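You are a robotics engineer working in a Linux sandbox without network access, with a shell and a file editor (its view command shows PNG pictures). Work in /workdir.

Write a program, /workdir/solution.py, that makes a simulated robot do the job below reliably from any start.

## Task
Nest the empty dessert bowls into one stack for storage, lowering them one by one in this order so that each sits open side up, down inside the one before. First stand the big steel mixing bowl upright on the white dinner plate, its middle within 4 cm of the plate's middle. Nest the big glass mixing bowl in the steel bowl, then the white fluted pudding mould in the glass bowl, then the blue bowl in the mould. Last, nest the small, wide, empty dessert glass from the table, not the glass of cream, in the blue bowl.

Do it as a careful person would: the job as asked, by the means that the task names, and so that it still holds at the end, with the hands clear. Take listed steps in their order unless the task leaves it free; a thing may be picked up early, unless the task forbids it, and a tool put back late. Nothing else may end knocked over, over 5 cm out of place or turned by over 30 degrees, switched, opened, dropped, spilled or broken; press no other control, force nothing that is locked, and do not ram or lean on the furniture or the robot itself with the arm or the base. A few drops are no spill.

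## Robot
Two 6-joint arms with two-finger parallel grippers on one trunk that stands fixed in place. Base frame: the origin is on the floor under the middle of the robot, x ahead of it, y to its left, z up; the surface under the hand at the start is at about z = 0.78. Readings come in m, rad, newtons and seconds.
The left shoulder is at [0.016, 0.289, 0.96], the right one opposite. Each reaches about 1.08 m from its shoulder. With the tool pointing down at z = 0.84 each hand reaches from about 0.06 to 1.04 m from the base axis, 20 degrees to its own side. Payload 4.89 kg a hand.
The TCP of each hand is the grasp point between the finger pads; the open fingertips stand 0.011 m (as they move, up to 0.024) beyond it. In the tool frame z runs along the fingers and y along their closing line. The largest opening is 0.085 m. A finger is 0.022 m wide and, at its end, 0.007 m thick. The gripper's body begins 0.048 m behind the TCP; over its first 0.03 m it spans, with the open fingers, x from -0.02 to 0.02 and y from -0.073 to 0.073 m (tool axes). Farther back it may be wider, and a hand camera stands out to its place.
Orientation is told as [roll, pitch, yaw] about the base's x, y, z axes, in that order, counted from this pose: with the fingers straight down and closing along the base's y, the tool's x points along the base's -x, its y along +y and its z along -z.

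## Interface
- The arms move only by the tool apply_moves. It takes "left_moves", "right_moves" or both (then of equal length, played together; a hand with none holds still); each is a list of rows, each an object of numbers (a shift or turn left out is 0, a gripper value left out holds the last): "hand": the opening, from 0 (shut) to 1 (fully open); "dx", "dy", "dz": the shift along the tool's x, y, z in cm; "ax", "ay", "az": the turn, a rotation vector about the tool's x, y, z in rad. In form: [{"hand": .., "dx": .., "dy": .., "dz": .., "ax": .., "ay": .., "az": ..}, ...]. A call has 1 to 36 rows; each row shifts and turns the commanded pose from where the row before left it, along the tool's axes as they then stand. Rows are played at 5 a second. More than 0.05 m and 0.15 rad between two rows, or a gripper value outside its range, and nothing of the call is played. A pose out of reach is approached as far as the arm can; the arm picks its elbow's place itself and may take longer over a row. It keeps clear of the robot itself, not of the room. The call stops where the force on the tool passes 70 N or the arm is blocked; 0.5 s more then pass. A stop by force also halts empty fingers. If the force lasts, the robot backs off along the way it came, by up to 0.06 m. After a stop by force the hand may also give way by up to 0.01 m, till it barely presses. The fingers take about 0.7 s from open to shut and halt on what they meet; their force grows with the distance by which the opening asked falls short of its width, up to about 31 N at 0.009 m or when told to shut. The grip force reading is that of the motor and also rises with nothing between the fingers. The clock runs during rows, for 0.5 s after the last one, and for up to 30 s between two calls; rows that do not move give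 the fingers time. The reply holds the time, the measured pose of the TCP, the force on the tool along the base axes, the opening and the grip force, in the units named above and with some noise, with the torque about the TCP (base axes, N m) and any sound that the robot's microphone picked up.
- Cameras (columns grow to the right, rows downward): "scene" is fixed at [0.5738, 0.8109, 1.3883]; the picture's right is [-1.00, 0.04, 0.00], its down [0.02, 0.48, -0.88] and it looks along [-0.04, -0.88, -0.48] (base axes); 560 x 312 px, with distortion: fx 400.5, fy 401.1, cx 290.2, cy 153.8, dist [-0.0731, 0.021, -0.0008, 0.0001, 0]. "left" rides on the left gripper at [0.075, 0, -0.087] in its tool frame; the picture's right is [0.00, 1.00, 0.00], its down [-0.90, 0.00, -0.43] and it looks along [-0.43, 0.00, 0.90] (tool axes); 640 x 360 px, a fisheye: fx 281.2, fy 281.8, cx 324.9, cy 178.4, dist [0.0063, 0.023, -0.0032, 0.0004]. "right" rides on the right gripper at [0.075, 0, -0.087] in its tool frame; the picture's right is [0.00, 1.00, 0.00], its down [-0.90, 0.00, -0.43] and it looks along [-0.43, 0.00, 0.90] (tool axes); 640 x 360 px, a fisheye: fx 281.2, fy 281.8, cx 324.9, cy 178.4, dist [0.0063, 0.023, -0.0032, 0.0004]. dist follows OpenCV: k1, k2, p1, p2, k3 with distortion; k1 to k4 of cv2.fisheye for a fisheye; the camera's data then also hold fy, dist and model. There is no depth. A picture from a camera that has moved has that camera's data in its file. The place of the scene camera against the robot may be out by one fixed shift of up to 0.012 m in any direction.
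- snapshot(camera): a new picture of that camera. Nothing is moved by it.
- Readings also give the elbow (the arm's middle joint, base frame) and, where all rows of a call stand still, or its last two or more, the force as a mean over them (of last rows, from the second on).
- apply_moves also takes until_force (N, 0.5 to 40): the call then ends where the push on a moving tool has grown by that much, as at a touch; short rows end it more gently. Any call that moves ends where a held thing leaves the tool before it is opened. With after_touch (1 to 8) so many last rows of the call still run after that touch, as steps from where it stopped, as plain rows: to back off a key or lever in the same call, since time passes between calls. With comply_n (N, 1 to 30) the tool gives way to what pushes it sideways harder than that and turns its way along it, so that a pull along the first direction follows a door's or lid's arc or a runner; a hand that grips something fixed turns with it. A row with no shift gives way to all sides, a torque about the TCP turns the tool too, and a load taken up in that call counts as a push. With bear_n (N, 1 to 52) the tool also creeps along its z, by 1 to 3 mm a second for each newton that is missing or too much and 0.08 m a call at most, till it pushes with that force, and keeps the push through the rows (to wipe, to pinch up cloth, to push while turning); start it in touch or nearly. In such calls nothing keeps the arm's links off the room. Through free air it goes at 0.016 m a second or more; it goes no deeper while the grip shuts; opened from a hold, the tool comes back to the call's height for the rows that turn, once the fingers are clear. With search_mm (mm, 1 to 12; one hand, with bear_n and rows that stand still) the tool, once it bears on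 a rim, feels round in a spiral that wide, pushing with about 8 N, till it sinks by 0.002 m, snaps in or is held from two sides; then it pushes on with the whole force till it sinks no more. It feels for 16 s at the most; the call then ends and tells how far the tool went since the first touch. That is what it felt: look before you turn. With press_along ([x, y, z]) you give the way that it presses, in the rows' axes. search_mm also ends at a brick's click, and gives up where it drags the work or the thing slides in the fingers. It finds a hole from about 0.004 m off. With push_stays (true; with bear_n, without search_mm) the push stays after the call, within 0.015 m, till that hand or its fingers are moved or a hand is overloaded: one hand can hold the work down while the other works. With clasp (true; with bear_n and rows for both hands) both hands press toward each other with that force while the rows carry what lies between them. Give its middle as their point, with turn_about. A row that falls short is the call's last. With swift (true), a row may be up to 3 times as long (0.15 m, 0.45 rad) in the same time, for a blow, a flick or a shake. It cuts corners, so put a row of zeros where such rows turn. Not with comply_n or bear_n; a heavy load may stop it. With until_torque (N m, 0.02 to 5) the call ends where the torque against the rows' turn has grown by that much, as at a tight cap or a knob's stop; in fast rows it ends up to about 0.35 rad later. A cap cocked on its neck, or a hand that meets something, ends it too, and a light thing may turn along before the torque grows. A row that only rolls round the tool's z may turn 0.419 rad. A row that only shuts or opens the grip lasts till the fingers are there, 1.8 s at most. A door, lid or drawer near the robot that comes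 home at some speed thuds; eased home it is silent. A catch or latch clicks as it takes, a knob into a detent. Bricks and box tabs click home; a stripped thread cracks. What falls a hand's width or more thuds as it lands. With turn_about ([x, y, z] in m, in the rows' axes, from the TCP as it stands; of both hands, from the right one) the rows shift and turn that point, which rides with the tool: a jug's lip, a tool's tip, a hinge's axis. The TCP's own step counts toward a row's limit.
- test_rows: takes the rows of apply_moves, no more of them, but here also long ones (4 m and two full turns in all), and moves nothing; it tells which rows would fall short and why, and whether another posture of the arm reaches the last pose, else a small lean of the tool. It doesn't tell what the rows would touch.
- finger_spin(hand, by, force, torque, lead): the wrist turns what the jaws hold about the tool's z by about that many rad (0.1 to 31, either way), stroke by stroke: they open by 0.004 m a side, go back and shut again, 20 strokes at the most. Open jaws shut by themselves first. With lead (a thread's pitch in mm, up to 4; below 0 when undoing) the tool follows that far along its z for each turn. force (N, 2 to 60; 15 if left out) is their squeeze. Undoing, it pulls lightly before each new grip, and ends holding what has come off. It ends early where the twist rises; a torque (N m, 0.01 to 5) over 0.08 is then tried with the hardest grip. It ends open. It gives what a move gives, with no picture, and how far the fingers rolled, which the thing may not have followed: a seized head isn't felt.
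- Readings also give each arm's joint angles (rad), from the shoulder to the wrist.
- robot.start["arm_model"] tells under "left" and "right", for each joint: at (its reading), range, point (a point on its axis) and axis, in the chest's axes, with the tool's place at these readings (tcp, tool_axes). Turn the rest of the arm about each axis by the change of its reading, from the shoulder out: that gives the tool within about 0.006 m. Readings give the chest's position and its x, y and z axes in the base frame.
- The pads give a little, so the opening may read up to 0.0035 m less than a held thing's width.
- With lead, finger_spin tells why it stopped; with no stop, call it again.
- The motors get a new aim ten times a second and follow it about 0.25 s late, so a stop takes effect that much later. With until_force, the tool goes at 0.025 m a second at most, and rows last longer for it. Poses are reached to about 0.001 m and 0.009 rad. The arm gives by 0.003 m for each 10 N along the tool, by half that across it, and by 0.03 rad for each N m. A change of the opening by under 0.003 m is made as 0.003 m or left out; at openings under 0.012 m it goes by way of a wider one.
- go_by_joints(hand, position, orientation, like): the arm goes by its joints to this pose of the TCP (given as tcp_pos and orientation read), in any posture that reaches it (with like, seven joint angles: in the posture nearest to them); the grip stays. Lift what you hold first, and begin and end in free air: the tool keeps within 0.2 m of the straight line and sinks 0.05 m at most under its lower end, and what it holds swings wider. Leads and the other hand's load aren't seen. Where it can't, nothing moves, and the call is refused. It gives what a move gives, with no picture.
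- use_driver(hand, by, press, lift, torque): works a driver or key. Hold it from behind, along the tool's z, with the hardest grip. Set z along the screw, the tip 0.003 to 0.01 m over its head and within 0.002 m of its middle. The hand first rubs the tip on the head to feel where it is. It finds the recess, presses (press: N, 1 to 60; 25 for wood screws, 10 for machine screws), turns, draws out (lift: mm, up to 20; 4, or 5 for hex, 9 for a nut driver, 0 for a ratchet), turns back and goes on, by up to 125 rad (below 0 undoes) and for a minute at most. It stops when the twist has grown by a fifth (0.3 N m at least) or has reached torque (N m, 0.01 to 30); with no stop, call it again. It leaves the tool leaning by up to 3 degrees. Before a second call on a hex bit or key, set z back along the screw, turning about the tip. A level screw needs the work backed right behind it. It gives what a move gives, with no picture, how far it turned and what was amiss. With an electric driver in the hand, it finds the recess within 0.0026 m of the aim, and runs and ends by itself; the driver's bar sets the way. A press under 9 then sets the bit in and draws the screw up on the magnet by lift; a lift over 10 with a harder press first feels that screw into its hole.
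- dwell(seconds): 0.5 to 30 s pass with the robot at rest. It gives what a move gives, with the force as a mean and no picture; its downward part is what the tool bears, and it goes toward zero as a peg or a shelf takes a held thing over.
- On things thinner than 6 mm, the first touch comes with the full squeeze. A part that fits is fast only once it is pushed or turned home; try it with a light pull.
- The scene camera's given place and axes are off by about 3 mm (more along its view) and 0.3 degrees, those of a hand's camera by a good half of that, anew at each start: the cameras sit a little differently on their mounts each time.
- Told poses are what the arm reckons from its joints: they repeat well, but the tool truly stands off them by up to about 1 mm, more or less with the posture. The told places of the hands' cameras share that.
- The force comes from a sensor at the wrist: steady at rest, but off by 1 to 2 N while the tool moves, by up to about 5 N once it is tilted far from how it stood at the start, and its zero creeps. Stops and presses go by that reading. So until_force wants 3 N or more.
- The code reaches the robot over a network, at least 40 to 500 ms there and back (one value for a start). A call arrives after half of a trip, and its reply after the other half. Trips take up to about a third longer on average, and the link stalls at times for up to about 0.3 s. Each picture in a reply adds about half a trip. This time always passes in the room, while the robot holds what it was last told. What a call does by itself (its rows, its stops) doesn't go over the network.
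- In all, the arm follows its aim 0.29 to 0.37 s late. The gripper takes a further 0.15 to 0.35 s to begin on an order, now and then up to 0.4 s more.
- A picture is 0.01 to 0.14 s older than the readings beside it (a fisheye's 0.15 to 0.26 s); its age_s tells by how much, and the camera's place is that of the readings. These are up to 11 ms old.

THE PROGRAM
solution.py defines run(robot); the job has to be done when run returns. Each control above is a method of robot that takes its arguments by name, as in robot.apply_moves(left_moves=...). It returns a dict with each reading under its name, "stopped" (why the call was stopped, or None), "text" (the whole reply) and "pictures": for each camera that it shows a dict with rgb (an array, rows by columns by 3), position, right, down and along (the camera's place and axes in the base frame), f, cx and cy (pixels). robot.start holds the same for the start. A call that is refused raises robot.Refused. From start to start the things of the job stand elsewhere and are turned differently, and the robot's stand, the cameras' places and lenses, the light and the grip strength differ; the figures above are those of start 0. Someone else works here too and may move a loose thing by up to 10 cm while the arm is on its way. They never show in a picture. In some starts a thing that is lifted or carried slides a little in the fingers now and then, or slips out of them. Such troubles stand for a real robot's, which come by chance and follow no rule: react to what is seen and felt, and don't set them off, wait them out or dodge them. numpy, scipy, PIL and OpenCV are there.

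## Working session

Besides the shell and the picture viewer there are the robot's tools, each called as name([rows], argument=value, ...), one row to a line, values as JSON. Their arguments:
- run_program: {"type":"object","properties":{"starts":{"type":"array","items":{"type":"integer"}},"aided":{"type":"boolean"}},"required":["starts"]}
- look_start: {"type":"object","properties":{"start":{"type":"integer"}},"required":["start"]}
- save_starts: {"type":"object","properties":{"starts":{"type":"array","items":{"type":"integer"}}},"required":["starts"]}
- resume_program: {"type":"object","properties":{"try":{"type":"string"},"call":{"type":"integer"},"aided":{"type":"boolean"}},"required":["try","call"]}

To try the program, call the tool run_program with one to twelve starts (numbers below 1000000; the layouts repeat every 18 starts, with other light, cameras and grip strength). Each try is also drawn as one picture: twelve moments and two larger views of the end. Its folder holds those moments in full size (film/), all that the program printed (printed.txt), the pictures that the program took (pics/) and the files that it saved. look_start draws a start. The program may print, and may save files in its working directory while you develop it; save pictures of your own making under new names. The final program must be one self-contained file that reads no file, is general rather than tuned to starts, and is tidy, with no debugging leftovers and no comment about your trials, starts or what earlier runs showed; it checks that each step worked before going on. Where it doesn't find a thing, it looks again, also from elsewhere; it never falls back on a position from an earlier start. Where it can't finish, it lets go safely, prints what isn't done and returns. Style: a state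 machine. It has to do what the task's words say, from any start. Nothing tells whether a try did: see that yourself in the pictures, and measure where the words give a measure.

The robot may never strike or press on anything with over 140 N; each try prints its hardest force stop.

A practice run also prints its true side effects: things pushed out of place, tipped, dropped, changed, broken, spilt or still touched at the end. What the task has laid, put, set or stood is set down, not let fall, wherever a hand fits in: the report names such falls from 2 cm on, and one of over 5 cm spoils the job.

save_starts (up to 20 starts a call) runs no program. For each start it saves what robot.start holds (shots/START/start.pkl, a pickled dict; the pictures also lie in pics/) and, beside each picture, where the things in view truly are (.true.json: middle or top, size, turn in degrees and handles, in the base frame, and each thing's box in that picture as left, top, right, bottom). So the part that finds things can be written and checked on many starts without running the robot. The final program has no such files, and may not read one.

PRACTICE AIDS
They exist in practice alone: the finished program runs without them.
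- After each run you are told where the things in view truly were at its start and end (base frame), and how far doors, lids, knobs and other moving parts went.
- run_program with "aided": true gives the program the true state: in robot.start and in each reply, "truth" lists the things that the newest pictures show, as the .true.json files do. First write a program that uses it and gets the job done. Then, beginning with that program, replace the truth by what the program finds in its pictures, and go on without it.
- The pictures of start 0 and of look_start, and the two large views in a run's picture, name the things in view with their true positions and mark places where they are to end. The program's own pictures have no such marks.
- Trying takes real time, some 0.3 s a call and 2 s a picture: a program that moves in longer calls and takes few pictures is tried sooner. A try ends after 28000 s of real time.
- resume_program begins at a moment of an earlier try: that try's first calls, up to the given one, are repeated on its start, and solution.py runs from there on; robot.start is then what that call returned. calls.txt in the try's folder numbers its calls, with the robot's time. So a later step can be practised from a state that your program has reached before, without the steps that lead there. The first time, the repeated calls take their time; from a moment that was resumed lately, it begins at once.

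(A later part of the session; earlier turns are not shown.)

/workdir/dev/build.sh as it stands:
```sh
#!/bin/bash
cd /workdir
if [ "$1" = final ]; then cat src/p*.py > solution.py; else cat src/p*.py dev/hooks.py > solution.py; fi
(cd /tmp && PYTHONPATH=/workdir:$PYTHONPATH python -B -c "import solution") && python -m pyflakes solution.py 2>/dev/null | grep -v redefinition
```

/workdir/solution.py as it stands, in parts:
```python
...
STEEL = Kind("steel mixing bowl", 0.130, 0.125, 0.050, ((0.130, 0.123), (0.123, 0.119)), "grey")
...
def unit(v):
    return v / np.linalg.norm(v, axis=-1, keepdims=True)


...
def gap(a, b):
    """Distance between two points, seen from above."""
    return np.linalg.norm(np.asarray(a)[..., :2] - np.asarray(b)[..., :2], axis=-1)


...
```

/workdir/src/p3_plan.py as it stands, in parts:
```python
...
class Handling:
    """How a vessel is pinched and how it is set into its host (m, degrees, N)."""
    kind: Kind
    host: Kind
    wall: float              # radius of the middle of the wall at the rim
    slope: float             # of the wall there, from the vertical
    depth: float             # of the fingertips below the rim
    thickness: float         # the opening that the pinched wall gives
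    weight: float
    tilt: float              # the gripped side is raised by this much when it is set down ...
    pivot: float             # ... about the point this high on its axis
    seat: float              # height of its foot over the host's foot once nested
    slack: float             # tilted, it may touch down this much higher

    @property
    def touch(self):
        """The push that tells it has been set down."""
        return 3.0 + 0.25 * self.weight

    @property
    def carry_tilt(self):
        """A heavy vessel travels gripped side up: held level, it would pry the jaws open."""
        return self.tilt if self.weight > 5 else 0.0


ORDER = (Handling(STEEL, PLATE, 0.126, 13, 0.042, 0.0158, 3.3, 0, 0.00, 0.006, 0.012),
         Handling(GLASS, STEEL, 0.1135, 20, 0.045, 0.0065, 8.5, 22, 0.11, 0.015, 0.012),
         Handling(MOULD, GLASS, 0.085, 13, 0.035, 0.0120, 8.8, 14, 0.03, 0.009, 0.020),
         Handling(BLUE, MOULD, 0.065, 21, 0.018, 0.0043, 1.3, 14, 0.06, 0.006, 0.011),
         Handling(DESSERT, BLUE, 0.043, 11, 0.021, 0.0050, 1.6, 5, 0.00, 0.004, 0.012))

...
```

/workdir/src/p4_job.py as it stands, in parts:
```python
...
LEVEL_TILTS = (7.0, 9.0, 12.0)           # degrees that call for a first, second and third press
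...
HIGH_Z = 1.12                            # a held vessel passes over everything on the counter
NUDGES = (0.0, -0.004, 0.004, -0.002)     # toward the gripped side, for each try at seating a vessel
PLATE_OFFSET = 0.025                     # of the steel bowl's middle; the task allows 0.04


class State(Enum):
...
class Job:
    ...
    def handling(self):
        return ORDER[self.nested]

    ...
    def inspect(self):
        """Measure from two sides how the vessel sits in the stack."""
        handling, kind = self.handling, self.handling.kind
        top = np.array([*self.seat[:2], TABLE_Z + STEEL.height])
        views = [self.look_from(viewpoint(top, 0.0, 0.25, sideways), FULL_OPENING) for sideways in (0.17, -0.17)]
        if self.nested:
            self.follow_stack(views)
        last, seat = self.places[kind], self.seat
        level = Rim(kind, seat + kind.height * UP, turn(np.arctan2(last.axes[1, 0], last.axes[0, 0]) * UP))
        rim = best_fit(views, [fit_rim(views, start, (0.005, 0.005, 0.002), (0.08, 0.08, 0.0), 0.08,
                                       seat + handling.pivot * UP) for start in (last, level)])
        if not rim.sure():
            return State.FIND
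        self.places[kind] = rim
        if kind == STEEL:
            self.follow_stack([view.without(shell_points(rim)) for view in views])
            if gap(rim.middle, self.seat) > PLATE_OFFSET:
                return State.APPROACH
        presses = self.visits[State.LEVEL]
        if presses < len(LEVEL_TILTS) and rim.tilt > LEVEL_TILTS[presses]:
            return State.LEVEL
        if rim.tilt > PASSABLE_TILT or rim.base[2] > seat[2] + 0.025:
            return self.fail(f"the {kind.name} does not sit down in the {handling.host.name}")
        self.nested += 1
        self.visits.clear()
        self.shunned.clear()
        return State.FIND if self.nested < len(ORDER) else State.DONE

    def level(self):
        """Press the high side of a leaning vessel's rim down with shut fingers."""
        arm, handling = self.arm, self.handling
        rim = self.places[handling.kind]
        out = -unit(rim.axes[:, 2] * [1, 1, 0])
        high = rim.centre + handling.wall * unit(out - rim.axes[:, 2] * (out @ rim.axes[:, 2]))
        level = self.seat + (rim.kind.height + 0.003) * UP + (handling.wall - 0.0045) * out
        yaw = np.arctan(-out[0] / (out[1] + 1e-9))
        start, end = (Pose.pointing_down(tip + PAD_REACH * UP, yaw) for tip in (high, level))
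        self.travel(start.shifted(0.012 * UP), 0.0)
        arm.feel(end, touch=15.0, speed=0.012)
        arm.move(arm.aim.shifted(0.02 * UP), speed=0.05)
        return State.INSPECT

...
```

run_program(starts=[116,120,125], aided=true)

```text
start 116: the program ran to its end; ended at 282 s after 158 calls; force stops 0; side effects: none; picture: runs/021_start116/film.png
truly, at the start (base frame, m): steel mixing bowl middle [0.5, 0.19, 0.842], turned -90.0 degrees; dinner plate middle [0.52, -0.12, 0.792], turned -90.0 degrees; glass mixing bowl middle [0.887, -0.389, 0.83], turned -157.0 degrees; steel bowl top [0.5, 0.19, 0.784], turned -90.0 degrees; fluted pudding mould middle [0.464, -0.411, 0.82], turned -124.0 degrees; glass bowl top [0.887, -0.389, 0.786], turned -157.0 degrees; blue bowl middle [0.994, -0.102, 0.811], turned 176.0 degrees; mould top [0.464, -0.411, 0.785], turned -124.0 degrees; dessert glass middle [0.67, 0.02, 0.811], turned -90.0 degrees
truly, at the end (base frame, m): steel mixing bowl middle [0.521, -0.121, 0.849], turned -71.0 degrees; dinner plate middle [0.52, -0.12, 0.792], turned -90.0 degrees; glass mixing bowl middle [0.52, -0.12, 0.851], turned -158.0 degrees; steel bowl top [0.521, -0.121, 0.79], turned -71.0 degrees; fluted pudding mould middle [0.521, -0.12, 0.85], turned -98.0 degrees; glass bowl top [0.518, -0.119, 0.806], turned -158.0 degrees; blue bowl middle [0.52, -0.121, 0.845], turned -173.0 degrees; mould top [0.521, -0.119, 0.814], turned -98.0 degrees; dessert glass middle [0.519, -0.122, 0.85], turned -97.0 degrees; blue bowl top [0.52, -0.12, 0.819], turned -173.0 degrees; drinking glass middle [0.758, -0.141, 0.826], turned -90.0 degrees
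truly, parts that move: blender speed dial turns from 0 (shut) to 135 (open) degrees: 0 at the start, 0 to 0 on the way, 0 at the end; pulse button slides from 0 (shut) to 3 (open) mm: -0 at the start, -0 to -0 on the way, -0 at the end; jug safety pin slides from 0 (shut) to 5 (open) mm: -0 at the start, -0 to -0 on the way, -0 at the end
Done: all five vessels are nested on the plate.

start 120: the program ran to its end; ended at 282 s after 152 calls; force stops 0; side effects: none; picture: runs/021_start120/film.png
truly, at the start (base frame, m): steel mixing bowl middle [0.555, 0.167, 0.842], turned 175.0 degrees; dinner plate middle [0.52, -0.17, 0.792], turned -90.0 degrees; glass mixing bowl middle [0.841, -0.486, 0.83], turned -124.0 degrees; steel bowl top [0.555, 0.167, 0.784], turned 175.0 degrees; fluted pudding mould middle [0.513, -0.499, 0.82], turned 24.0 degrees; glass bowl top [0.841, -0.486, 0.786], turned -124.0 degrees; blue bowl middle [0.908, -0.223, 0.811], turned -90.0 degrees; mould top [0.513, -0.499, 0.785], turned 24.0 degrees; dessert glass middle [0.67, -0.03, 0.811], turned -90.0 degrees; blue bowl top [0.908, -0.223, 0.784], turned -90.0 degrees; blender speed dial middle [0.757, 0.009, 0.857], turned to 0.0 degrees (shut 0.0, open 135.0)
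truly, at the end (base frame, m): steel mixing bowl middle [0.517, -0.169, 0.849], turned -165.0 degrees; dinner plate middle [0.52, -0.17, 0.792], turned -90.0 degrees; glass mixing bowl middle [0.516, -0.168, 0.851], turned -125.0 degrees; steel bowl top [0.517, -0.169, 0.79], turned -165.0 degrees; fluted pudding mould middle [0.517, -0.167, 0.85], turned 25.0 degrees; glass bowl top [0.515, -0.166, 0.806], turned -125.0 degrees; blue bowl middle [0.517, -0.167, 0.845], turned -63.0 degrees; mould top [0.517, -0.164, 0.815], turned 25.0 degrees; dessert glass middle [0.518, -0.17, 0.85], turned -91.0 degrees; blue bowl top [0.517, -0.165, 0.819], turned -63.0 degrees; drinking glass middle [0.758, -0.191, 0.826], turned -90.0 degrees
truly, parts that move: blender speed dial turns from 0 (shut) to 135 (open) degrees: 0 at the start, 0 to 0 on the way, 0 at the end; pulse button slides from 0 (shut) to 3 (open) mm: -0 at the start, -0 to -0 on the way, -0 at the end; jug safety pin slides from 0 (shut) to 5 (open) mm: -0 at the start, -0 to -0 on the way, -0 at the end
Done: all five vessels are nested on the plate.

start 125: the program ran to its end; ended at 294 s after 164 calls; force stops 0; side effects: none; picture: runs/021_start125/film.png
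truly, at the start (base frame, m): steel mixing bowl middle [0.417, 0.165, 0.842], turned 4.0 degrees; dinner plate middle [0.405, -0.132, 0.792], turned -173.0 degrees; glass mixing bowl middle [0.764, -0.439, 0.83], turned 7.0 degrees; steel bowl top [0.417, 0.165, 0.784], turned 4.0 degrees; fluted pudding mould middle [0.491, -0.499, 0.82], turned 37.0 degrees; glass bowl top [0.764, -0.439, 0.786], turned 7.0 degrees; blue bowl middle [0.858, -0.223, 0.811], turned -90.0 degrees; mould top [0.491, -0.499, 0.785], turned 37.0 degrees; dessert glass middle [0.637, 0.026, 0.811], turned -88.0 degrees; blender speed dial middle [0.707, 0.009, 0.857], turned to 0.0 degrees (shut 0.0, open 135.0); pulse button middle [0.713, 0.004, 0.818], slid to -0.0 (shut 0.0, open 0.003); teaspoon middle [0.692, 0.224, 0.834], turned -75.0 degrees; small black cup middle [0.698, 0.195, 0.808], turned -90.0 degrees; blender base middle [0.795, 0.009, 0.857], turned -90.0 degrees
truly, at the end (base frame, m): steel mixing bowl middle [0.401, -0.13, 0.849], turned 53.0 degrees; dinner plate middle [0.405, -0.132, 0.792], turned -173.0 degrees; glass mixing bowl middle [0.4, -0.129, 0.851], turned 3.0 degrees; steel bowl top [0.401, -0.13, 0.79], turned 53.0 degrees; fluted pudding mould middle [0.401, -0.129, 0.85], turned 44.0 degrees; glass bowl top [0.398, -0.128, 0.806], turned 3.0 degrees; blue bowl middle [0.407, -0.137, 0.849], turned -6.0 degrees; mould top [0.399, -0.127, 0.814], turned 44.0 degrees; dessert glass middle [0.405, -0.124, 0.853], turned -30.0 degrees; blue bowl top [0.408, -0.138, 0.823], turned -6.0 degrees; drinking glass middle [0.708, -0.191, 0.826], turned -90.0 degrees
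truly, parts that move: blender speed dial turns from 0 (shut) to 135 (open) degrees: 0 at the start, 0 to 0 on the way, 0 at the end; pulse button slides from 0 (shut) to 3 (open) mm: -0 at the start, -0 to -0 on the way, -0 at the end; jug safety pin slides from 0 (shut) to 5 (open) mm: -0 at the start, -0 to -0 on the way, -0 at the end
Done: all five vessels are nested on the plate.
```

```bash
cd /workdir && python dev/dig.py runs/021_* | sed 's/F<#2[0-9] desse[^>]*>/F/; s/ e\[[-0-9, ]*\])/)/g' | cut -c1-300; for s in 125 120; do echo $s; awk '/== CARRY blue/,/== FIND dess/' runs/021_start$s/log.txt | cut -c1-170; done
```

```text
## runs/021_start116 Done: all five vessels are nested on the plate.
steel: F b250 Li w16.1 C(b270 z951) Lo T894 I(t1/0)(t1/0)
glass: F b140 Li w4.8 C(b139 z1085) Lo T929 F@57[-0.3, 1.8, 6.9] I(t12/10)(t8/10) LEVEL I(t6/3)(t3/3)
flute: F b11 Li w11.5 C(b36 z1046) Lo T907 F@92[5.4, 3.9, -0.5] I(t8/1)(t2/1)
blue : F b230<#31 blue  e[-51, 27, 0] t0.0/0 s0.11><#31 blue  sup0.11 seen0.80> F b200 Li aside w4.3 C(b217 z1019) Lo T904 I(t3/2)(t2/2)
desse: F b100 Li w4.3 C(b95 z1010) Lo T890 I(t3/2)(t1/2)
  end: steel(1,-1,849 t0) glass(0,0,851 t3) flute(1,0,850 t2) blue (0,-1,845 t2) desse(-1,-2,850 t2)
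## runs/021_start120 Done: all five vessels are nested on the plate.
steel: F b250 Li w14.1 C(b270 z953) Lo T894 I(t0/0)(t0/0)
glass: F b140 Li aside w6.1 C(b140 z1086) Lo T929 F@57[0.7, 0.4, 5.1] I(t17/17)(t9/17) LEVEL I(t5/3)(t3/3)
flute: F b69 Li aside w11.5 C(b68 z1048) Lo T907 F@92[1.9, 6.0, 0.9] I(t10/5)(t5/5)
blue : F b230 Li w4.8 C(b250 z1007) Lo T905 I(t3/5)(t5/5)
desse: F b100 Li w4.5 C(b100 z1007) Lo T887 I(t4/5)(t5/5)
  end: steel(-3,1,849 t0) glass(-4,2,851 t3) flute(-3,3,850 t5) blue (-3,3,845 t5) desse(-2,0,850 t5)
## runs/021_start125 Done: all five vessels are nested on the plate.
steel: F b250<#5 steel sup0.64 seen0.60> F b250<#7 steel sup0.66 seen0.60> Li w13.9 C(b300 z942) Lo T894 I(t1/0)(t1/0)
glass: F b140<#15 glass e[73, -69, 0] t0.0/0 s0.22><#15 glass sup0.22 seen0.69> F b140 Li w6.0 C(b140 z1085) Lo T924 I(t14/14)(t12/14) LEVEL I(t4/3)(t1/3)
flute: F b82 Li aside w11.6 C(b87 z1045)<#29 flute e[-11, -8, 14] t11.7/15 s0.78>[True sw5.9 z-22.2]<#30 steel e[15, -12, 3] t0.8/0 s0.86> Lo T906 F@104[0.7, 5.3, -0.5] I(t9/4)(t4/4)
blue : F b230 Li w4.8 C(b314 z1018) Lo T906 I(t5/4)(t3/4)
desse: F b240 Li w5.6 C(b315 z1020) Lo<#47 desse e[4 -5 -17] t19.6/7 s0.95> T890 I(t6/4)(t2/4)
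  end: steel(-4,2,849 t0) glass(-5,3,851 t3) flute(-4,3,850 t4) blue (2,-5,849 t4) desse(0,8,853 t4)
125
== CARRY blue bo
    plan_carry (np.float64(314.0), '[816 -275 1018]', '[448 -178 1018]') 0.2s
  122 t222.5 [816 -276 1017] [21 0 -40] F[0.4 -0.2 -0.6] w4.8 g21 
    fit_ #37 blue bo [859 -225 1013] tilt 1.1 sup 0.95 seen 0.59 | err [0.5 -1.4 1.6] true tilt 0
    firm True swing 1.2 at [-0.0 -2.5 5.0]
  124 t226.6 [448 -179 1018] [19 0 45] F[0.3 -1.3 -0.4] w4.8 g20 
== ALIGN blue bo
    fit_ #38 blue bo [401 -133 1012] tilt 1.4 sup 0.95 seen 0.58 | err [0.4 -1.1 1.4] true tilt 2
    fit_ #38 steel m [403 -131 914] tilt 0.8 sup 0.92 seen 0.33 | err [1.7 -0.3 2.6] true tilt 0
    fit_ #38 steel m [403 -131 914] tilt 0.8 sup 0.92 seen 0.33 | err [1.5 -0.3 2.6] true tilt 0
  126 t229.3 [445 -175 938] [6 0 44] F[-0.1 -0.7 0.4] w4.8 g21 
== LOWER blue bo
    fit_ #39 blue bo [401 -130 918] tilt 13.8 sup 0.95 seen 0.58 | err [0.3 -0.1 2.3] true tilt 14
    fit_ #39 steel m [403 -131 914] tilt 0.8 sup 0.94 seen 0.45 | err [1.7 -0.3 2.6] true tilt 0
    fit_ #39 steel m [402 -131 914] tilt 0.8 sup 0.94 seen 0.45 | err [1.0 -0.6 2.6] true tilt 0
  128 t230.9 [446 -176 938] [6 1 45] F[0.0 -0.2 -0.5] w4.8 g20 
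  129 t233.4 [446 -177 906] [6 1 45] F[0.1 -0.7 -0.3] w4.8 g21 row 10 (right hand): TOUCH by as much as was asked; the commanded pose now 
== RELEASE blue bo
  130 t235.1 [446 -177 906] [6 1 45] F[0.1 -0.2 0.3] w12.8 g0 
  131 t236.8 [442 -173 907] [6 1 45] F[0.3 -0.5 -0.3] w25.2 g0 
  132 t239.0 [445 -175 936] [6 1 45] F[0.1 -0.5 -0.1] w25.2 g0 
== INSPECT blue bo
  133 t241.1 [452 -180 1030] [6 1 45] F[-0.5 -0.5 -0.1] w25.2 g0 
  134 t243.9 [403 40 1069] [0 -0 -0] F[0.1 -0.6 0.2] w85.2 g0 
  136 t247.1 [401 -300 1068] [0 -0 -0] F[-0.2 0.5 0.6] w85.2 g0 
    fit_ #41 steel m [402 -131 914] tilt 0.8 sup 0.98 seen 0.89 | err [0.8 -0.4 2.6] true tilt 0
    fit_ #41 steel m [402 -131 914] tilt 0.8 sup 0.98 seen 0.89 | err [0.7 -0.5 2.6] true tilt 0
    fit_ #41 blue bo [405 -137 883] tilt 5.2 sup 0.97 seen 1.00 | err [0.1 -1.0 3.7] true tilt 4
    fit_ #41 blue bo [406 -137 881] tilt 2.9 sup 0.97 seen 1.00 | err [0.0 -0.1 2.0] true tilt 4
== FIND dessert
120
== CARRY blue bo
    plan_carry (np.float64(250.0), '[865 -274 1007]', '[493 -231 1007]') 0.2s
  110 t211.9 [867 -272 1007] [21 0 -40] F[-0.4 -0.2 -0.8] w4.8 g22 
    fit_ #33 blue bo [909 -221 1001] tilt 0.5 sup 0.95 seen 0.59 | err [-0.8 0.2 -0.4] true tilt 0
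    firm True swing 0.5 at [-0.1 -2.3 4.7]
  112 t216.0 [494 -231 1007] [21 0 -20] F[0.9 -0.6 -0.2] w4.8 g22 
== ALIGN blue bo
    fit_ #34 blue bo [517 -168 1000] tilt 1.3 sup 0.95 seen 0.58 | err [-0.8 -0.5 -0.1] true tilt 1
    fit_ #34 steel m [516 -168 911] tilt 0.3 sup 0.88 seen 0.32 | err [-0.9 0.9 -0.8] true tilt 0
    fit_ #34 steel m [516 -168 911] tilt 0.3 sup 0.88 seen 0.32 | err [-0.9 0.9 -0.8] true tilt 0
  114 t218.7 [495 -225 940] [7 1 -20] F[-0.6 -0.7 0.0] w4.8 g22 
== LOWER blue bo
    fit_ #35 blue bo [517 -165 917] tilt 13.7 sup 0.95 seen 0.59 | err [-0.9 -0.1 -0.4] true tilt 14
    fit_ #35 steel m [517 -169 911] tilt 0.3 sup 0.92 seen 0.45 | err [-0.7 0.2 -0.8] true tilt 0
    fit_ #35 steel m [516 -168 911] tilt 0.3 sup 0.91 seen 0.45 | err [-1.0 0.4 -0.8] true tilt 0
  116 t220.4 [495 -228 939] [7 1 -20] F[0.0 -0.1 -0.2] w4.8 g22 
  117 t223.2 [496 -228 905] [7 1 -20] F[0.1 -0.6 -0.1] w4.8 g22 row 11 (right hand): TOUCH by as much as was asked; the commanded pose now 
== RELEASE blue bo
  118 t225.0 [495 -228 905] [7 1 -20] F[0.7 -0.8 -0.2] w12.8 g0 
  119 t226.8 [497 -223 906] [7 1 -20] F[0.1 -0.7 -0.8] w24.3 g0 
  120 t228.9 [496 -226 936] [7 1 -20] F[0.7 -0.3 -0.2] w24.3 g0 
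== INSPECT blue bo
  121 t231.1 [494 -238 1030] [7 1 -20] F[0.0 -0.3 -0.9] w24.3 g0 
  122 t233.9 [516 2 1066] [-0 -0 -0] F[0.2 0.1 -0.3] w85.1 g0 
  124 t237.3 [515 -338 1069] [-0 -0 -0] F[0.4 0.5 -0.3] w85.1 g0 
    fit_ #37 steel m [516 -169 911] tilt 0.3 sup 0.98 seen 0.88 | err [-0.9 -0.2 -0.8] true tilt 0
    fit_ #37 steel m [516 -169 911] tilt 0.3 sup 0.98 seen 0.88 | err [-0.9 -0.2 -0.8] true tilt 0
    fit_ #37 blue bo [516 -172 881] tilt 2.6 sup 0.94 seen 1.00 | err [-2.4 -3.9 5.4] true tilt 5
    fit_ #37 blue bo [517 -172 876] tilt 4.8 sup 0.96 seen 1.00 | err [-0.5 -1.4 0.2] true tilt 5
== FIND dessert
```

```bash
cd /workdir && dev/build.sh final; md5sum solution.py dev/final_v1.py; ls runs/020_start124; head -3 runs/020_start124/calls.txt; ls runs/020_start124/pics | head -4
```

```text
79f8f7a0740d57c28fec44643a7b8264  solution.py
79f8f7a0740d57c28fec44643a7b8264  dev/final_v1.py
calls.txt
film
film.png
pics
printed.txt
solution.py
1 3.4 s apply_moves
2 6.9 s apply_moves
3 7.0 s snapshot
000_left.json
000_left.png
000_right.json
000_right.png
```

run_program(starts=[2041,3517,48213,77002,90731,123457,250019,314159,471828,600613,777767,999331])

```text
start 2041: the program ran to its end; ended at 300 s after 152 calls; force stops 0; side effects: none; picture: runs/022_start2041/film.png
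truly, at the start (base frame, m): steel mixing bowl middle [0.44, 0.243, 0.842], turned 90.0 degrees; dinner plate middle [0.52, -0.17, 0.792], turned -90.0 degrees; glass mixing bowl middle [0.798, -0.379, 0.83], turned -90.0 degrees; steel bowl top [0.44, 0.243, 0.784], turned 90.0 degrees; fluted pudding mould middle [0.459, -0.527, 0.82], turned -173.0 degrees; glass bowl top [0.798, -0.379, 0.786], turned -90.0 degrees; blue bowl middle [0.886, -0.18, 0.811], turned 94.0 degrees; mould top [0.459, -0.527, 0.785], turned -173.0 degrees; dessert glass middle [0.67, -0.03, 0.811], turned -90.0 degrees; blue bowl top [0.886, -0.18, 0.784], turned 94.0 degrees; blender speed dial middle [0.757, 0.009, 0.857], turned to 0.0 degrees (shut 0.0, open 135.0); pulse button middle [0.763, 0.004, 0.818], slid to -0.0 (shut 0.0, open 0.003)
truly, at the end (base frame, m): steel mixing bowl middle [0.519, -0.171, 0.849], turned 109.0 degrees; dinner plate middle [0.52, -0.17, 0.792], turned -90.0 degrees; glass mixing bowl middle [0.52, -0.17, 0.851], turned -77.0 degrees; steel bowl top [0.519, -0.171, 0.79], turned 109.0 degrees; fluted pudding mould middle [0.52, -0.169, 0.85], turned -165.0 degrees; glass bowl top [0.522, -0.168, 0.806], turned -77.0 degrees; blue bowl middle [0.519, -0.17, 0.845], turned 91.0 degrees; mould top [0.521, -0.166, 0.815], turned -165.0 degrees; dessert glass middle [0.519, -0.172, 0.85], turned -94.0 degrees; blue bowl top [0.52, -0.167, 0.819], turned 91.0 degrees; drinking glass middle [0.758, -0.191, 0.826], turned -90.0 degrees
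truly, parts that move: blender speed dial turns from 0 (shut) to 135 (open) degrees: 0 at the start, 0 to 0 on the way, 0 at the end; pulse button slides from 0 (shut) to 3 (open) mm: -0 at the start, -0 to -0 on the way, -0 at the end; jug safety pin slides from 0 (shut) to 5 (open) mm: -0 at the start, -0 to -0 on the way, -0 at the end
Done: all five vessels are nested on the plate.

start 3517: the program ran to its end; ended at 325 s after 158 calls; force stops 0; side effects: none; picture: runs/022_start3517/film.png
truly, at the start (base frame, m): steel mixing bowl middle [0.44, 0.243, 0.842], turned 90.0 degrees; dinner plate middle [0.52, -0.17, 0.792], turned -90.0 degrees; glass mixing bowl middle [0.798, -0.379, 0.83], turned -90.0 degrees; steel bowl top [0.44, 0.243, 0.784], turned 90.0 degrees; fluted pudding mould middle [0.459, -0.527, 0.82], turned -173.0 degrees; glass bowl top [0.798, -0.379, 0.786], turned -90.0 degrees; blue bowl middle [0.886, -0.18, 0.811], turned 94.0 degrees; mould top [0.459, -0.527, 0.785], turned -173.0 degrees; dessert glass middle [0.67, -0.03, 0.811], turned -90.0 degrees; blender speed dial middle [0.757, 0.009, 0.857], turned to 0.0 degrees (shut 0.0, open 135.0)
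truly, at the end (base frame, m): steel mixing bowl middle [0.518, -0.173, 0.849], turned 110.0 degrees; dinner plate middle [0.52, -0.17, 0.792], turned -90.0 degrees; glass mixing bowl middle [0.518, -0.174, 0.851], turned -79.0 degrees; steel bowl top [0.518, -0.173, 0.79], turned 110.0 degrees; fluted pudding mould middle [0.518, -0.173, 0.85], turned -168.0 degrees; glass bowl top [0.516, -0.176, 0.806], turned -79.0 degrees; blue bowl middle [0.518, -0.174, 0.845], turned 109.0 degrees; mould top [0.517, -0.172, 0.814], turned -168.0 degrees; dessert glass middle [0.521, -0.174, 0.85], turned -94.0 degrees; blue bowl top [0.517, -0.174, 0.819], turned 109.0 degrees; drinking glass middle [0.758, -0.191, 0.826], turned -90.0 degrees
truly, parts that move: blender speed dial turns from 0 (shut) to 135 (open) degrees: 0 at the start, 0 to 0 on the way, 0 at the end; pulse button slides from 0 (shut) to 3 (open) mm: -0 at the start, -0 to -0 on the way, -0 at the end; jug safety pin slides from 0 (shut) to 5 (open) mm: -0 at the start, -0 to -0 on the way, -0 at the end
Done: all five vessels are nested on the plate.

start 48213: the program ran to its end; ended at 283 s after 152 calls; force stops 0; side effects: none; picture: runs/022_start48213/film.png
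truly, at the start (base frame, m): steel mixing bowl middle [0.454, 0.239, 0.842], turned -16.0 degrees; dinner plate middle [0.47, -0.12, 0.792], turned -90.0 degrees; glass mixing bowl middle [0.748, -0.329, 0.83], turned -90.0 degrees; steel bowl top [0.454, 0.239, 0.784], turned -16.0 degrees; fluted pudding mould middle [0.503, -0.445, 0.82], turned -6.0 degrees; glass bowl top [0.748, -0.329, 0.786], turned -90.0 degrees; blue bowl middle [0.955, -0.184, 0.811], turned 6.0 degrees; mould top [0.503, -0.445, 0.785], turned -6.0 degrees; dessert glass middle [0.62, 0.02, 0.811], turned -90.0 degrees; blender speed dial middle [0.707, 0.059, 0.857], turned to 0.0 degrees (shut 0.0, open 135.0); pulse button middle [0.713, 0.054, 0.818], slid to -0.0 (shut 0.0, open 0.003); blender base middle [0.795, 0.059, 0.857], turned -90.0 degrees; teaspoon middle [0.692, 0.274, 0.834], turned -75.0 degrees; drinking glass middle [0.708, -0.141, 0.826], turned -90.0 degrees; small black cup middle [0.698, 0.245, 0.808], turned -90.0 degrees
truly, at the end (base frame, m): steel mixing bowl middle [0.469, -0.119, 0.849], turned 12.0 degrees; dinner plate middle [0.47, -0.12, 0.792], turned -90.0 degrees; glass mixing bowl middle [0.468, -0.119, 0.851], turned -108.0 degrees; steel bowl top [0.469, -0.119, 0.79], turned 12.0 degrees; fluted pudding mould middle [0.469, -0.118, 0.85], turned -1.0 degrees; glass bowl top [0.467, -0.117, 0.806], turned -108.0 degrees; blue bowl middle [0.469, -0.12, 0.845], turned 39.0 degrees; mould top [0.47, -0.116, 0.815], turned -1.0 degrees; dessert glass middle [0.469, -0.12, 0.85], turned -95.0 degrees; blue bowl top [0.469, -0.118, 0.819], turned 39.0 degrees; drinking glass middle [0.708, -0.141, 0.826], turned -90.0 degrees
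truly, parts that move: blender speed dial turns from 0 (shut) to 135 (open) degrees: 0 at the start, 0 to 0 on the way, 0 at the end; pulse button slides from 0 (shut) to 3 (open) mm: -0 at the start, -0 to -0 on the way, -0 at the end; jug safety pin slides from 0 (shut) to 5 (open) mm: -0 at the start, -0 to -0 on the way, -0 at the end
Done: all five vessels are nested on the plate.

start 77002: the program ran to its end; ended at 278 s after 152 calls; force stops 0; side effects: none; picture: runs/022_start77002/film.png
truly, at the start (base frame, m): steel mixing bowl middle [0.514, 0.233, 0.842], turned 5.0 degrees; dinner plate middle [0.52, -0.17, 0.792], turned -90.0 degrees; glass mixing bowl middle [0.798, -0.379, 0.83], turned -90.0 degrees; steel bowl top [0.514, 0.233, 0.784], turned 5.0 degrees; fluted pudding mould middle [0.464, -0.443, 0.82], turned 164.0 degrees; glass bowl top [0.798, -0.379, 0.786], turned -90.0 degrees; blue bowl middle [0.908, -0.223, 0.811], turned -90.0 degrees; mould top [0.464, -0.443, 0.785], turned 164.0 degrees; dessert glass middle [0.67, -0.03, 0.811], turned -90.0 degrees; blue bowl top [0.908, -0.223, 0.784], turned -90.0 degrees
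truly, at the end (base frame, m): steel mixing bowl middle [0.518, -0.174, 0.849], turned 24.0 degrees; dinner plate middle [0.52, -0.17, 0.792], turned -90.0 degrees; glass mixing bowl middle [0.517, -0.174, 0.851], turned -82.0 degrees; steel bowl top [0.518, -0.174, 0.79], turned 24.0 degrees; fluted pudding mould middle [0.516, -0.173, 0.85], turned 166.0 degrees; glass bowl top [0.514, -0.174, 0.806], turned -82.0 degrees; blue bowl middle [0.517, -0.173, 0.845], turned -66.0 degrees; mould top [0.514, -0.171, 0.815], turned 166.0 degrees; dessert glass middle [0.519, -0.174, 0.85], turned -86.0 degrees; blue bowl top [0.515, -0.171, 0.819], turned -66.0 degrees; drinking glass middle [0.758, -0.191, 0.826], turned -90.0 degrees
truly, parts that move: blender speed dial turns from 0 (shut) to 135 (open) degrees: 0 at the start, 0 to 0 on the way, 0 at the end; pulse button slides from 0 (shut) to 3 (open) mm: -0 at the start, -0 to -0 on the way, -0 at the end; jug safety pin slides from 0 (shut) to 5 (open) mm: -0 at the start, -0 to -0 on the way, -0 at the end
Done: all five vessels are nested on the plate.

start 90731: the program ran to its end; ended at 292 s after 152 calls; force stops 0; side effects: none; picture: runs/022_start90731/film.png
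truly, at the start (base frame, m): steel mixing bowl middle [0.5, 0.19, 0.842], turned -90.0 degrees; dinner plate middle [0.52, -0.12, 0.792], turned -90.0 degrees; glass mixing bowl middle [0.852, -0.355, 0.83], turned -3.0 degrees; steel bowl top [0.5, 0.19, 0.784], turned -90.0 degrees; fluted pudding mould middle [0.432, -0.415, 0.82], turned 107.0 degrees; glass bowl top [0.852, -0.355, 0.786], turned -3.0 degrees; blue bowl middle [1.025, -0.125, 0.811], turned 113.0 degrees; mould top [0.432, -0.415, 0.785], turned 107.0 degrees; dessert glass middle [0.67, 0.02, 0.811], turned -90.0 degrees; blender speed dial middle [0.757, 0.059, 0.857], turned to 0.0 degrees (shut 0.0, open 135.0); pulse button middle [0.763, 0.054, 0.818], slid to -0.0 (shut 0.0, open 0.003)
truly, at the end (base frame, m): steel mixing bowl middle [0.515, -0.117, 0.849], turned -72.0 degrees; dinner plate middle [0.52, -0.12, 0.792], turned -90.0 degrees; glass mixing bowl middle [0.514, -0.116, 0.851], turned -7.0 degrees; steel bowl top [0.515, -0.117, 0.79], turned -72.0 degrees; fluted pudding mould middle [0.515, -0.116, 0.85], turned 130.0 degrees; glass bowl top [0.514, -0.113, 0.806], turned -7.0 degrees; blue bowl middle [0.515, -0.117, 0.845], turned 112.0 degrees; mould top [0.517, -0.113, 0.814], turned 130.0 degrees; dessert glass middle [0.515, -0.12, 0.85], turned -89.0 degrees; blue bowl top [0.515, -0.115, 0.819], turned 112.0 degrees; drinking glass middle [0.758, -0.14, 0.826], turned -90.0 degrees
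truly, parts that move: blender speed dial turns from 0 (shut) to 135 (open) degrees: 0 at the start, 0 to 0 on the way, 0 at the end; pulse button slides from 0 (shut) to 3 (open) mm: -0 at the start, -0 to -0 on the way, -0 at the end; jug safety pin slides from 0 (shut) to 5 (open) mm: -0 at the start, -0 to -0 on the way, -0 at the end
Done: all five vessels are nested on the plate.

start 123457: the program ran to its end; ended at 311 s after 170 calls; force stops 0; side effects: none; picture: runs/022_start123457/film.png
truly, at the start (base frame, m): steel mixing bowl middle [0.5, 0.14, 0.842], turned -90.0 degrees; dinner plate middle [0.52, -0.17, 0.792], turned -90.0 degrees; glass mixing bowl middle [0.838, -0.476, 0.83], turned 112.0 degrees; steel bowl top [0.5, 0.14, 0.784], turned -90.0 degrees; fluted pudding mould middle [0.525, -0.51, 0.82], turned -125.0 degrees; glass bowl top [0.838, -0.476, 0.786], turned 112.0 degrees; blue bowl middle [0.908, -0.223, 0.811], turned -90.0 degrees; mould top [0.525, -0.51, 0.785], turned -125.0 degrees; dessert glass middle [0.697, 0.043, 0.811], turned -4.0 degrees; blue bowl top [0.908, -0.223, 0.784], turned -90.0 degrees
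truly, at the end (base frame, m): steel mixing bowl middle [0.517, -0.172, 0.849], turned -70.0 degrees; dinner plate middle [0.52, -0.17, 0.792], turned -90.0 degrees; glass mixing bowl middle [0.518, -0.171, 0.851], turned 114.0 degrees; steel bowl top [0.517, -0.172, 0.79], turned -70.0 degrees; fluted pudding mould middle [0.518, -0.17, 0.85], turned -123.0 degrees; glass bowl top [0.519, -0.17, 0.806], turned 114.0 degrees; blue bowl middle [0.512, -0.18, 0.85], turned -81.0 degrees; mould top [0.519, -0.168, 0.815], turned -123.0 degrees; dessert glass middle [0.516, -0.17, 0.854], turned 0.0 degrees; blue bowl top [0.511, -0.182, 0.823], turned -81.0 degrees; drinking glass middle [0.758, -0.191, 0.826], turned -90.0 degrees
truly, parts that move: blender speed dial turns from 0 (shut) to 135 (open) degrees: 0 at the start, 0 to 0 on the way, 0 at the end; pulse button slides from 0 (shut) to 3 (open) mm: -0 at the start, -0 to -0 on the way, -0 at the end; jug safety pin slides from 0 (shut) to 5 (open) mm: -0 at the start, -0 to -0 on the way, -0 at the end
Done: all five vessels are nested on the plate.

start 250019: the program ran to its end; ended at 307 s after 152 calls; force stops 0; side effects: none; picture: runs/022_start250019/film.png
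truly, at the start (base frame, m): steel mixing bowl middle [0.417, 0.165, 0.842], turned 4.0 degrees; dinner plate middle [0.405, -0.132, 0.792], turned -173.0 degrees; glass mixing bowl middle [0.764, -0.439, 0.83], turned 7.0 degrees; steel bowl top [0.417, 0.165, 0.784], turned 4.0 degrees; fluted pudding mould middle [0.491, -0.499, 0.82], turned 37.0 degrees; glass bowl top [0.764, -0.439, 0.786], turned 7.0 degrees; blue bowl middle [0.858, -0.223, 0.811], turned -90.0 degrees; mould top [0.491, -0.499, 0.785], turned 37.0 degrees; dessert glass middle [0.637, 0.026, 0.811], turned -88.0 degrees; blender speed dial middle [0.707, 0.009, 0.857], turned to 0.0 degrees (shut 0.0, open 135.0); pulse button middle [0.713, 0.004, 0.818], slid to -0.0 (shut 0.0, open 0.003); teaspoon middle [0.692, 0.224, 0.834], turned -75.0 degrees; small black cup middle [0.698, 0.195, 0.808], turned -90.0 degrees; blender base middle [0.795, 0.009, 0.857], turned -90.0 degrees
truly, at the end (base frame, m): steel mixing bowl middle [0.401, -0.133, 0.849], turned 54.0 degrees; dinner plate middle [0.405, -0.132, 0.792], turned -173.0 degrees; glass mixing bowl middle [0.401, -0.133, 0.851], turned 8.0 degrees; steel bowl top [0.401, -0.133, 0.79], turned 54.0 degrees; fluted pudding mould middle [0.4, -0.132, 0.85], turned 45.0 degrees; glass bowl top [0.398, -0.132, 0.806], turned 8.0 degrees; blue bowl middle [0.406, -0.138, 0.848], turned -3.0 degrees; mould top [0.398, -0.13, 0.815], turned 45.0 degrees; dessert glass middle [0.4, -0.132, 0.853], turned -25.0 degrees; blue bowl top [0.405, -0.138, 0.821], turned -3.0 degrees; drinking glass middle [0.708, -0.19, 0.826], turned -90.0 degrees
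truly, parts that move: blender speed dial turns from 0 (shut) to 135 (open) degrees: 0 at the start, 0 to 0 on the way, 0 at the end; pulse button slides from 0 (shut) to 3 (open) mm: -0 at the start, -0 to -0 on the way, -0 at the end; jug safety pin slides from 0 (shut) to 5 (open) mm: -0 at the start, -0 to -0 on the way, -0 at the end
Done: all five vessels are nested on the plate.

start 314159: the program ran to its end; ended at 317 s after 152 calls; force stops 0; side effects: none; picture: runs/022_start314159/film.png
truly, at the start (base frame, m): steel mixing bowl middle [0.52, 0.221, 0.842], turned 90.0 degrees; dinner plate middle [0.57, -0.12, 0.792], turned -90.0 degrees; glass mixing bowl middle [0.865, -0.407, 0.83], turned -100.0 degrees; steel bowl top [0.52, 0.221, 0.784], turned 90.0 degrees; fluted pudding mould middle [0.511, -0.42, 0.82], turned -47.0 degrees; glass bowl top [0.865, -0.407, 0.786], turned -100.0 degrees; blue bowl middle [0.992, -0.151, 0.811], turned -57.0 degrees; mould top [0.511, -0.42, 0.785], turned -47.0 degrees; dessert glass middle [0.72, 0.02, 0.811], turned -90.0 degrees
truly, at the end (base frame, m): steel mixing bowl middle [0.567, -0.116, 0.849], turned 91.0 degrees; dinner plate middle [0.57, -0.12, 0.792], turned -90.0 degrees; glass mixing bowl middle [0.567, -0.115, 0.851], turned -111.0 degrees; steel bowl top [0.567, -0.116, 0.79], turned 91.0 degrees; fluted pudding mould middle [0.568, -0.115, 0.85], turned -45.0 degrees; glass bowl top [0.565, -0.113, 0.806], turned -111.0 degrees; blue bowl middle [0.561, -0.122, 0.849], turned -64.0 degrees; mould top [0.569, -0.113, 0.814], turned -45.0 degrees; dessert glass middle [0.573, -0.117, 0.853], turned -86.0 degrees; blue bowl top [0.559, -0.123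, 0.823], turned -64.0 degrees; drinking glass middle [0.808, -0.14, 0.826], turned -90.0 degrees
truly, parts that move: blender speed dial turns from 0 (shut) to 135 (open) degrees: 0 at the start, 0 to 0 on the way, 0 at the end; pulse button slides from 0 (shut) to 3 (open) mm: -0 at the start, -0 to -0 on the way, -0 at the end; jug safety pin slides from 0 (shut) to 5 (open) mm: -0 at the start, -0 to -0 on the way, -0 at the end
Done: all five vessels are nested on the plate.

start 471828: the program ran to its end; ended at 305 s after 158 calls; force stops 0; side effects: none; picture: runs/022_start471828/film.png
truly, at the start (base frame, m): steel mixing bowl middle [0.555, 0.167, 0.842], turned 175.0 degrees; dinner plate middle [0.52, -0.17, 0.792], turned -90.0 degrees; glass mixing bowl middle [0.841, -0.486, 0.83], turned -124.0 degrees; steel bowl top [0.555, 0.167, 0.784], turned 175.0 degrees; fluted pudding mould middle [0.513, -0.499, 0.82], turned 24.0 degrees; glass bowl top [0.841, -0.486, 0.786], turned -124.0 degrees; blue bowl middle [0.908, -0.223, 0.811], turned -90.0 degrees; mould top [0.513, -0.499, 0.785], turned 24.0 degrees; dessert glass middle [0.67, -0.03, 0.811], turned -90.0 degrees
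truly, at the end (base frame, m): steel mixing bowl middle [0.518, -0.172, 0.849], turned -166.0 degrees; dinner plate middle [0.52, -0.17, 0.792], turned -90.0 degrees; glass mixing bowl middle [0.517, -0.172, 0.851], turned -128.0 degrees; steel bowl top [0.518, -0.172, 0.79], turned -166.0 degrees; fluted pudding mould middle [0.518, -0.171, 0.85], turned 25.0 degrees; glass bowl top [0.515, -0.171, 0.806], turned -128.0 degrees; blue bowl middle [0.517, -0.172, 0.845], turned -70.0 degrees; mould top [0.517, -0.169, 0.814], turned 25.0 degrees; dessert glass middle [0.518, -0.173, 0.85], turned -92.0 degrees; blue bowl top [0.517, -0.171, 0.819], turned -70.0 degrees; drinking glass middle [0.758, -0.19, 0.826], turned -90.0 degrees
truly, parts that move: blender speed dial turns from 0 (shut) to 135 (open) degrees: 0 at the start, 0 to 0 on the way, 0 at the end; pulse button slides from 0 (shut) to 3 (open) mm: -0 at the start, -0 to -0 on the way, -0 at the end; jug safety pin slides from 0 (shut) to 5 (open) mm: -0 at the start, -0 to -0 on the way, -0 at the end
Done: all five vessels are nested on the plate.

start 600613: the program ran to its end; ended at 271 s after 152 calls; force stops 0; side effects: none; picture: runs/022_start600613/film.png
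truly, at the start (base frame, m): steel mixing bowl middle [0.44, 0.243, 0.842], turned 90.0 degrees; dinner plate middle [0.52, -0.17, 0.792], turned -90.0 degrees; glass mixing bowl middle [0.798, -0.379, 0.83], turned -90.0 degrees; steel bowl top [0.44, 0.243, 0.784], turned 90.0 degrees; fluted pudding mould middle [0.459, -0.527, 0.82], turned -173.0 degrees; glass bowl top [0.798, -0.379, 0.786], turned -90.0 degrees; blue bowl middle [0.886, -0.18, 0.811], turned 94.0 degrees; mould top [0.459, -0.527, 0.785], turned -173.0 degrees; dessert glass middle [0.67, -0.03, 0.811], turned -90.0 degrees; blue bowl top [0.886, -0.18, 0.784], turned 94.0 degrees; blender speed dial middle [0.757, 0.009, 0.857], turned to 0.0 degrees (shut 0.0, open 135.0); teaspoon middle [0.742, 0.224, 0.834], turned -75.0 degrees; pulse button middle [0.763, 0.004, 0.818], slid to -0.0 (shut 0.0, open 0.003); small black cup middle [0.748, 0.195, 0.808], turned -90.0 degrees; blender base middle [0.845, 0.009, 0.857], turned -90.0 degrees
truly, at the end (base frame, m): steel mixing bowl middle [0.52, -0.17, 0.849], turned 109.0 degrees; dinner plate middle [0.52, -0.17, 0.792], turned -90.0 degrees; glass mixing bowl middle [0.52, -0.171, 0.851], turned -82.0 degrees; steel bowl top [0.52, -0.17, 0.79], turned 109.0 degrees; fluted pudding mould middle [0.52, -0.17, 0.85], turned -174.0 degrees; glass bowl top [0.52, -0.174, 0.806], turned -82.0 degrees; blue bowl middle [0.52, -0.172, 0.845], turned 126.0 degrees; mould top [0.52, -0.17, 0.814], turned -174.0 degrees; dessert glass middle [0.517, -0.172, 0.85], turned -86.0 degrees; blue bowl top [0.52, -0.172, 0.819], turned 126.0 degrees; drinking glass middle [0.758, -0.19, 0.826], turned -90.0 degrees
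truly, parts that move: blender speed dial turns from 0 (shut) to 135 (open) degrees: 0 at the start, 0 to 0 on the way, 0 at the end; pulse button slides from 0 (shut) to 3 (open) mm: -0 at the start, -0 to -0 on the way, -0 at the end; jug safety pin slides from 0 (shut) to 5 (open) mm: -0 at the start, -0 to -0 on the way, -0 at the end
Done: all five vessels are nested on the plate.

start 777767: the program ran to its end; ended at 300 s after 152 calls; force stops 0; side effects: none; picture: runs/022_start777767/film.png
truly, at the start (base frame, m): steel mixing bowl middle [0.52, 0.221, 0.842], turned 90.0 degrees; dinner plate middle [0.57, -0.12, 0.792], turned -90.0 degrees; glass mixing bowl middle [0.865, -0.407, 0.83], turned -100.0 degrees; steel bowl top [0.52, 0.221, 0.784], turned 90.0 degrees; fluted pudding mould middle [0.511, -0.42, 0.82], turned -47.0 degrees; glass bowl top [0.865, -0.407, 0.786], turned -100.0 degrees; blue bowl middle [0.992, -0.151, 0.811], turned -57.0 degrees; mould top [0.511, -0.42, 0.785], turned -47.0 degrees; dessert glass middle [0.72, 0.02, 0.811], turned -90.0 degrees
truly, at the end (base frame, m): steel mixing bowl middle [0.568, -0.117, 0.849], turned 89.0 degrees; dinner plate middle [0.57, -0.12, 0.792], turned -90.0 degrees; glass mixing bowl middle [0.567, -0.116, 0.851], turned -112.0 degrees; steel bowl top [0.568, -0.117, 0.79], turned 89.0 degrees; fluted pudding mould middle [0.568, -0.115, 0.85], turned -33.0 degrees; glass bowl top [0.566, -0.114, 0.806], turned -112.0 degrees; blue bowl middle [0.564, -0.123, 0.848], turned -51.0 degrees; mould top [0.569, -0.113, 0.815], turned -33.0 degrees; dessert glass middle [0.571, -0.12, 0.853], turned -90.0 degrees; blue bowl top [0.563, -0.123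, 0.822], turned -51.0 degrees; drinking glass middle [0.808, -0.14, 0.826], turned -90.0 degrees
truly, parts that move: blender speed dial turns from 0 (shut) to 135 (open) degrees: 0 at the start, 0 to 0 on the way, 0 at the end; pulse button slides from 0 (shut) to 3 (open) mm: -0 at the start, -0 to -0 on the way, -0 at the end; jug safety pin slides from 0 (shut) to 5 (open) mm: -0 at the start, -0 to -0 on the way, -0 at the end
Done: all five vessels are nested on the plate.

start 999331: the program ran to its end; ended at 286 s after 158 calls; force stops 0; side effects: none; picture: runs/022_start999331/film.png
truly, at the start (base frame, m): steel mixing bowl middle [0.44, 0.243, 0.842], turned 90.0 degrees; dinner plate middle [0.52, -0.17, 0.792], turned -90.0 degrees; glass mixing bowl middle [0.798, -0.379, 0.83], turned -90.0 degrees; steel bowl top [0.44, 0.243, 0.784], turned 90.0 degrees; fluted pudding mould middle [0.459, -0.527, 0.82], turned -173.0 degrees; glass bowl top [0.798, -0.379, 0.786], turned -90.0 degrees; blue bowl middle [0.886, -0.18, 0.811], turned 94.0 degrees; mould top [0.459, -0.527, 0.785], turned -173.0 degrees; dessert glass middle [0.67, -0.03, 0.811], turned -90.0 degrees; blender speed dial middle [0.757, 0.009, 0.857], turned to 0.0 degrees (shut 0.0, open 135.0)
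truly, at the end (base frame, m): steel mixing bowl middle [0.521, -0.172, 0.849], turned 110.0 degrees; dinner plate middle [0.52, -0.17, 0.792], turned -90.0 degrees; glass mixing bowl middle [0.521, -0.173, 0.851], turned -82.0 degrees; steel bowl top [0.521, -0.172, 0.79], turned 110.0 degrees; fluted pudding mould middle [0.52, -0.172, 0.85], turned -167.0 degrees; glass bowl top [0.521, -0.176, 0.806], turned -82.0 degrees; blue bowl middle [0.52, -0.172, 0.845], turned 90.0 degrees; mould top [0.519, -0.173, 0.814], turned -167.0 degrees; dessert glass middle [0.522, -0.176, 0.85], turned -93.0 degrees; blue bowl top [0.52, -0.172, 0.819], turned 90.0 degrees; drinking glass middle [0.758, -0.191, 0.826], turned -90.0 degrees
truly, parts that move: blender speed dial turns from 0 (shut) to 135 (open) degrees: 0 at the start, 0 to 0 on the way, 0 at the end; pulse button slides from 0 (shut) to 3 (open) mm: -0 at the start, -0 to -0 on the way, -0 at the end; jug safety pin slides from 0 (shut) to 5 (open) mm: -0 at the start, -0 to -0 on the way, -0 at the end
Done: all five vessels are nested on the plate.
```

```bash
cd /workdir && python - <<'E'
def sub(p,old,new):
    s=open(p).read(); assert s.count(old)==1,(p,old); open(p,'w').write(s.replace(old,new))
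p='src/p3_plan.py'
sub(p,'''    slack: float             # tilted, it may touch down this much higher
''','''    slack: float             # tilted, it may touch down this much higher
    play: float              # nested, its middle may stand this far off the stack's
''')
sub(p,'0.00, 0.006, 0.012),','0.00, 0.006, 0.012, 0.025),')
sub(p,'0.11, 0.015, 0.012),','0.11, 0.015, 0.012, 0.010),')
sub(p,'0.03, 0.009, 0.020),','0.03, 0.009, 0.020, 0.010),')
sub(p,'0.06, 0.006, 0.011),','0.06, 0.006, 0.011, 0.0055),')
sub(p,'0.00, 0.004, 0.012))','0.00, 0.004, 0.012, 0.018))')
p='src/p4_job.py'
sub(p,'''NUDGES = (0.0, -0.004, 0.004, -0.002)     # toward the gripped side, for each try at seating a vessel
PLATE_OFFSET = 0.025                     # of the steel bowl's middle; the task allows 0.04
''','''NUDGES = (0.0, -0.004, 0.004, -0.002)    # toward the gripped side, for each try at seating a vessel
''')
sub(p,'''            if gap(rim.middle, self.seat) > PLATE_OFFSET:
                return State.APPROACH
        presses = self.visits[State.LEVEL]
        if presses < len(LEVEL_TILTS) and rim.tilt > LEVEL_TILTS[presses]:
''','''        off_centre, presses = gap(rim.middle, self.seat) > handling.play, self.visits[State.LEVEL]
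        if off_centre and kind == STEEL:
            return State.APPROACH
        if presses < len(LEVEL_TILTS) and (off_centre or rim.tilt > LEVEL_TILTS[presses]):
''')
sub(p,'''        """Press the high side of a leaning vessel's rim down with shut fingers."""''','''        """Press the rim down with shut fingers, on the side where the foot has ridden up the host's wall."""''')
sub(p,'''        out = -unit(rim.axes[:, 2] * [1, 1, 0])
''','''        out = unit((rim.base - self.seat) * [1, 1, 0])
''')
E
dev/build.sh; grep -n PLATE_OFFSET solution.py dev/*.py | grep -v final_v1
```

```text
dev/ex8.py:16:    global PLATE_OFFSET
dev/ex8.py:17:    PLATE_OFFSET=-1 if _once('regrip') else 0.025
```

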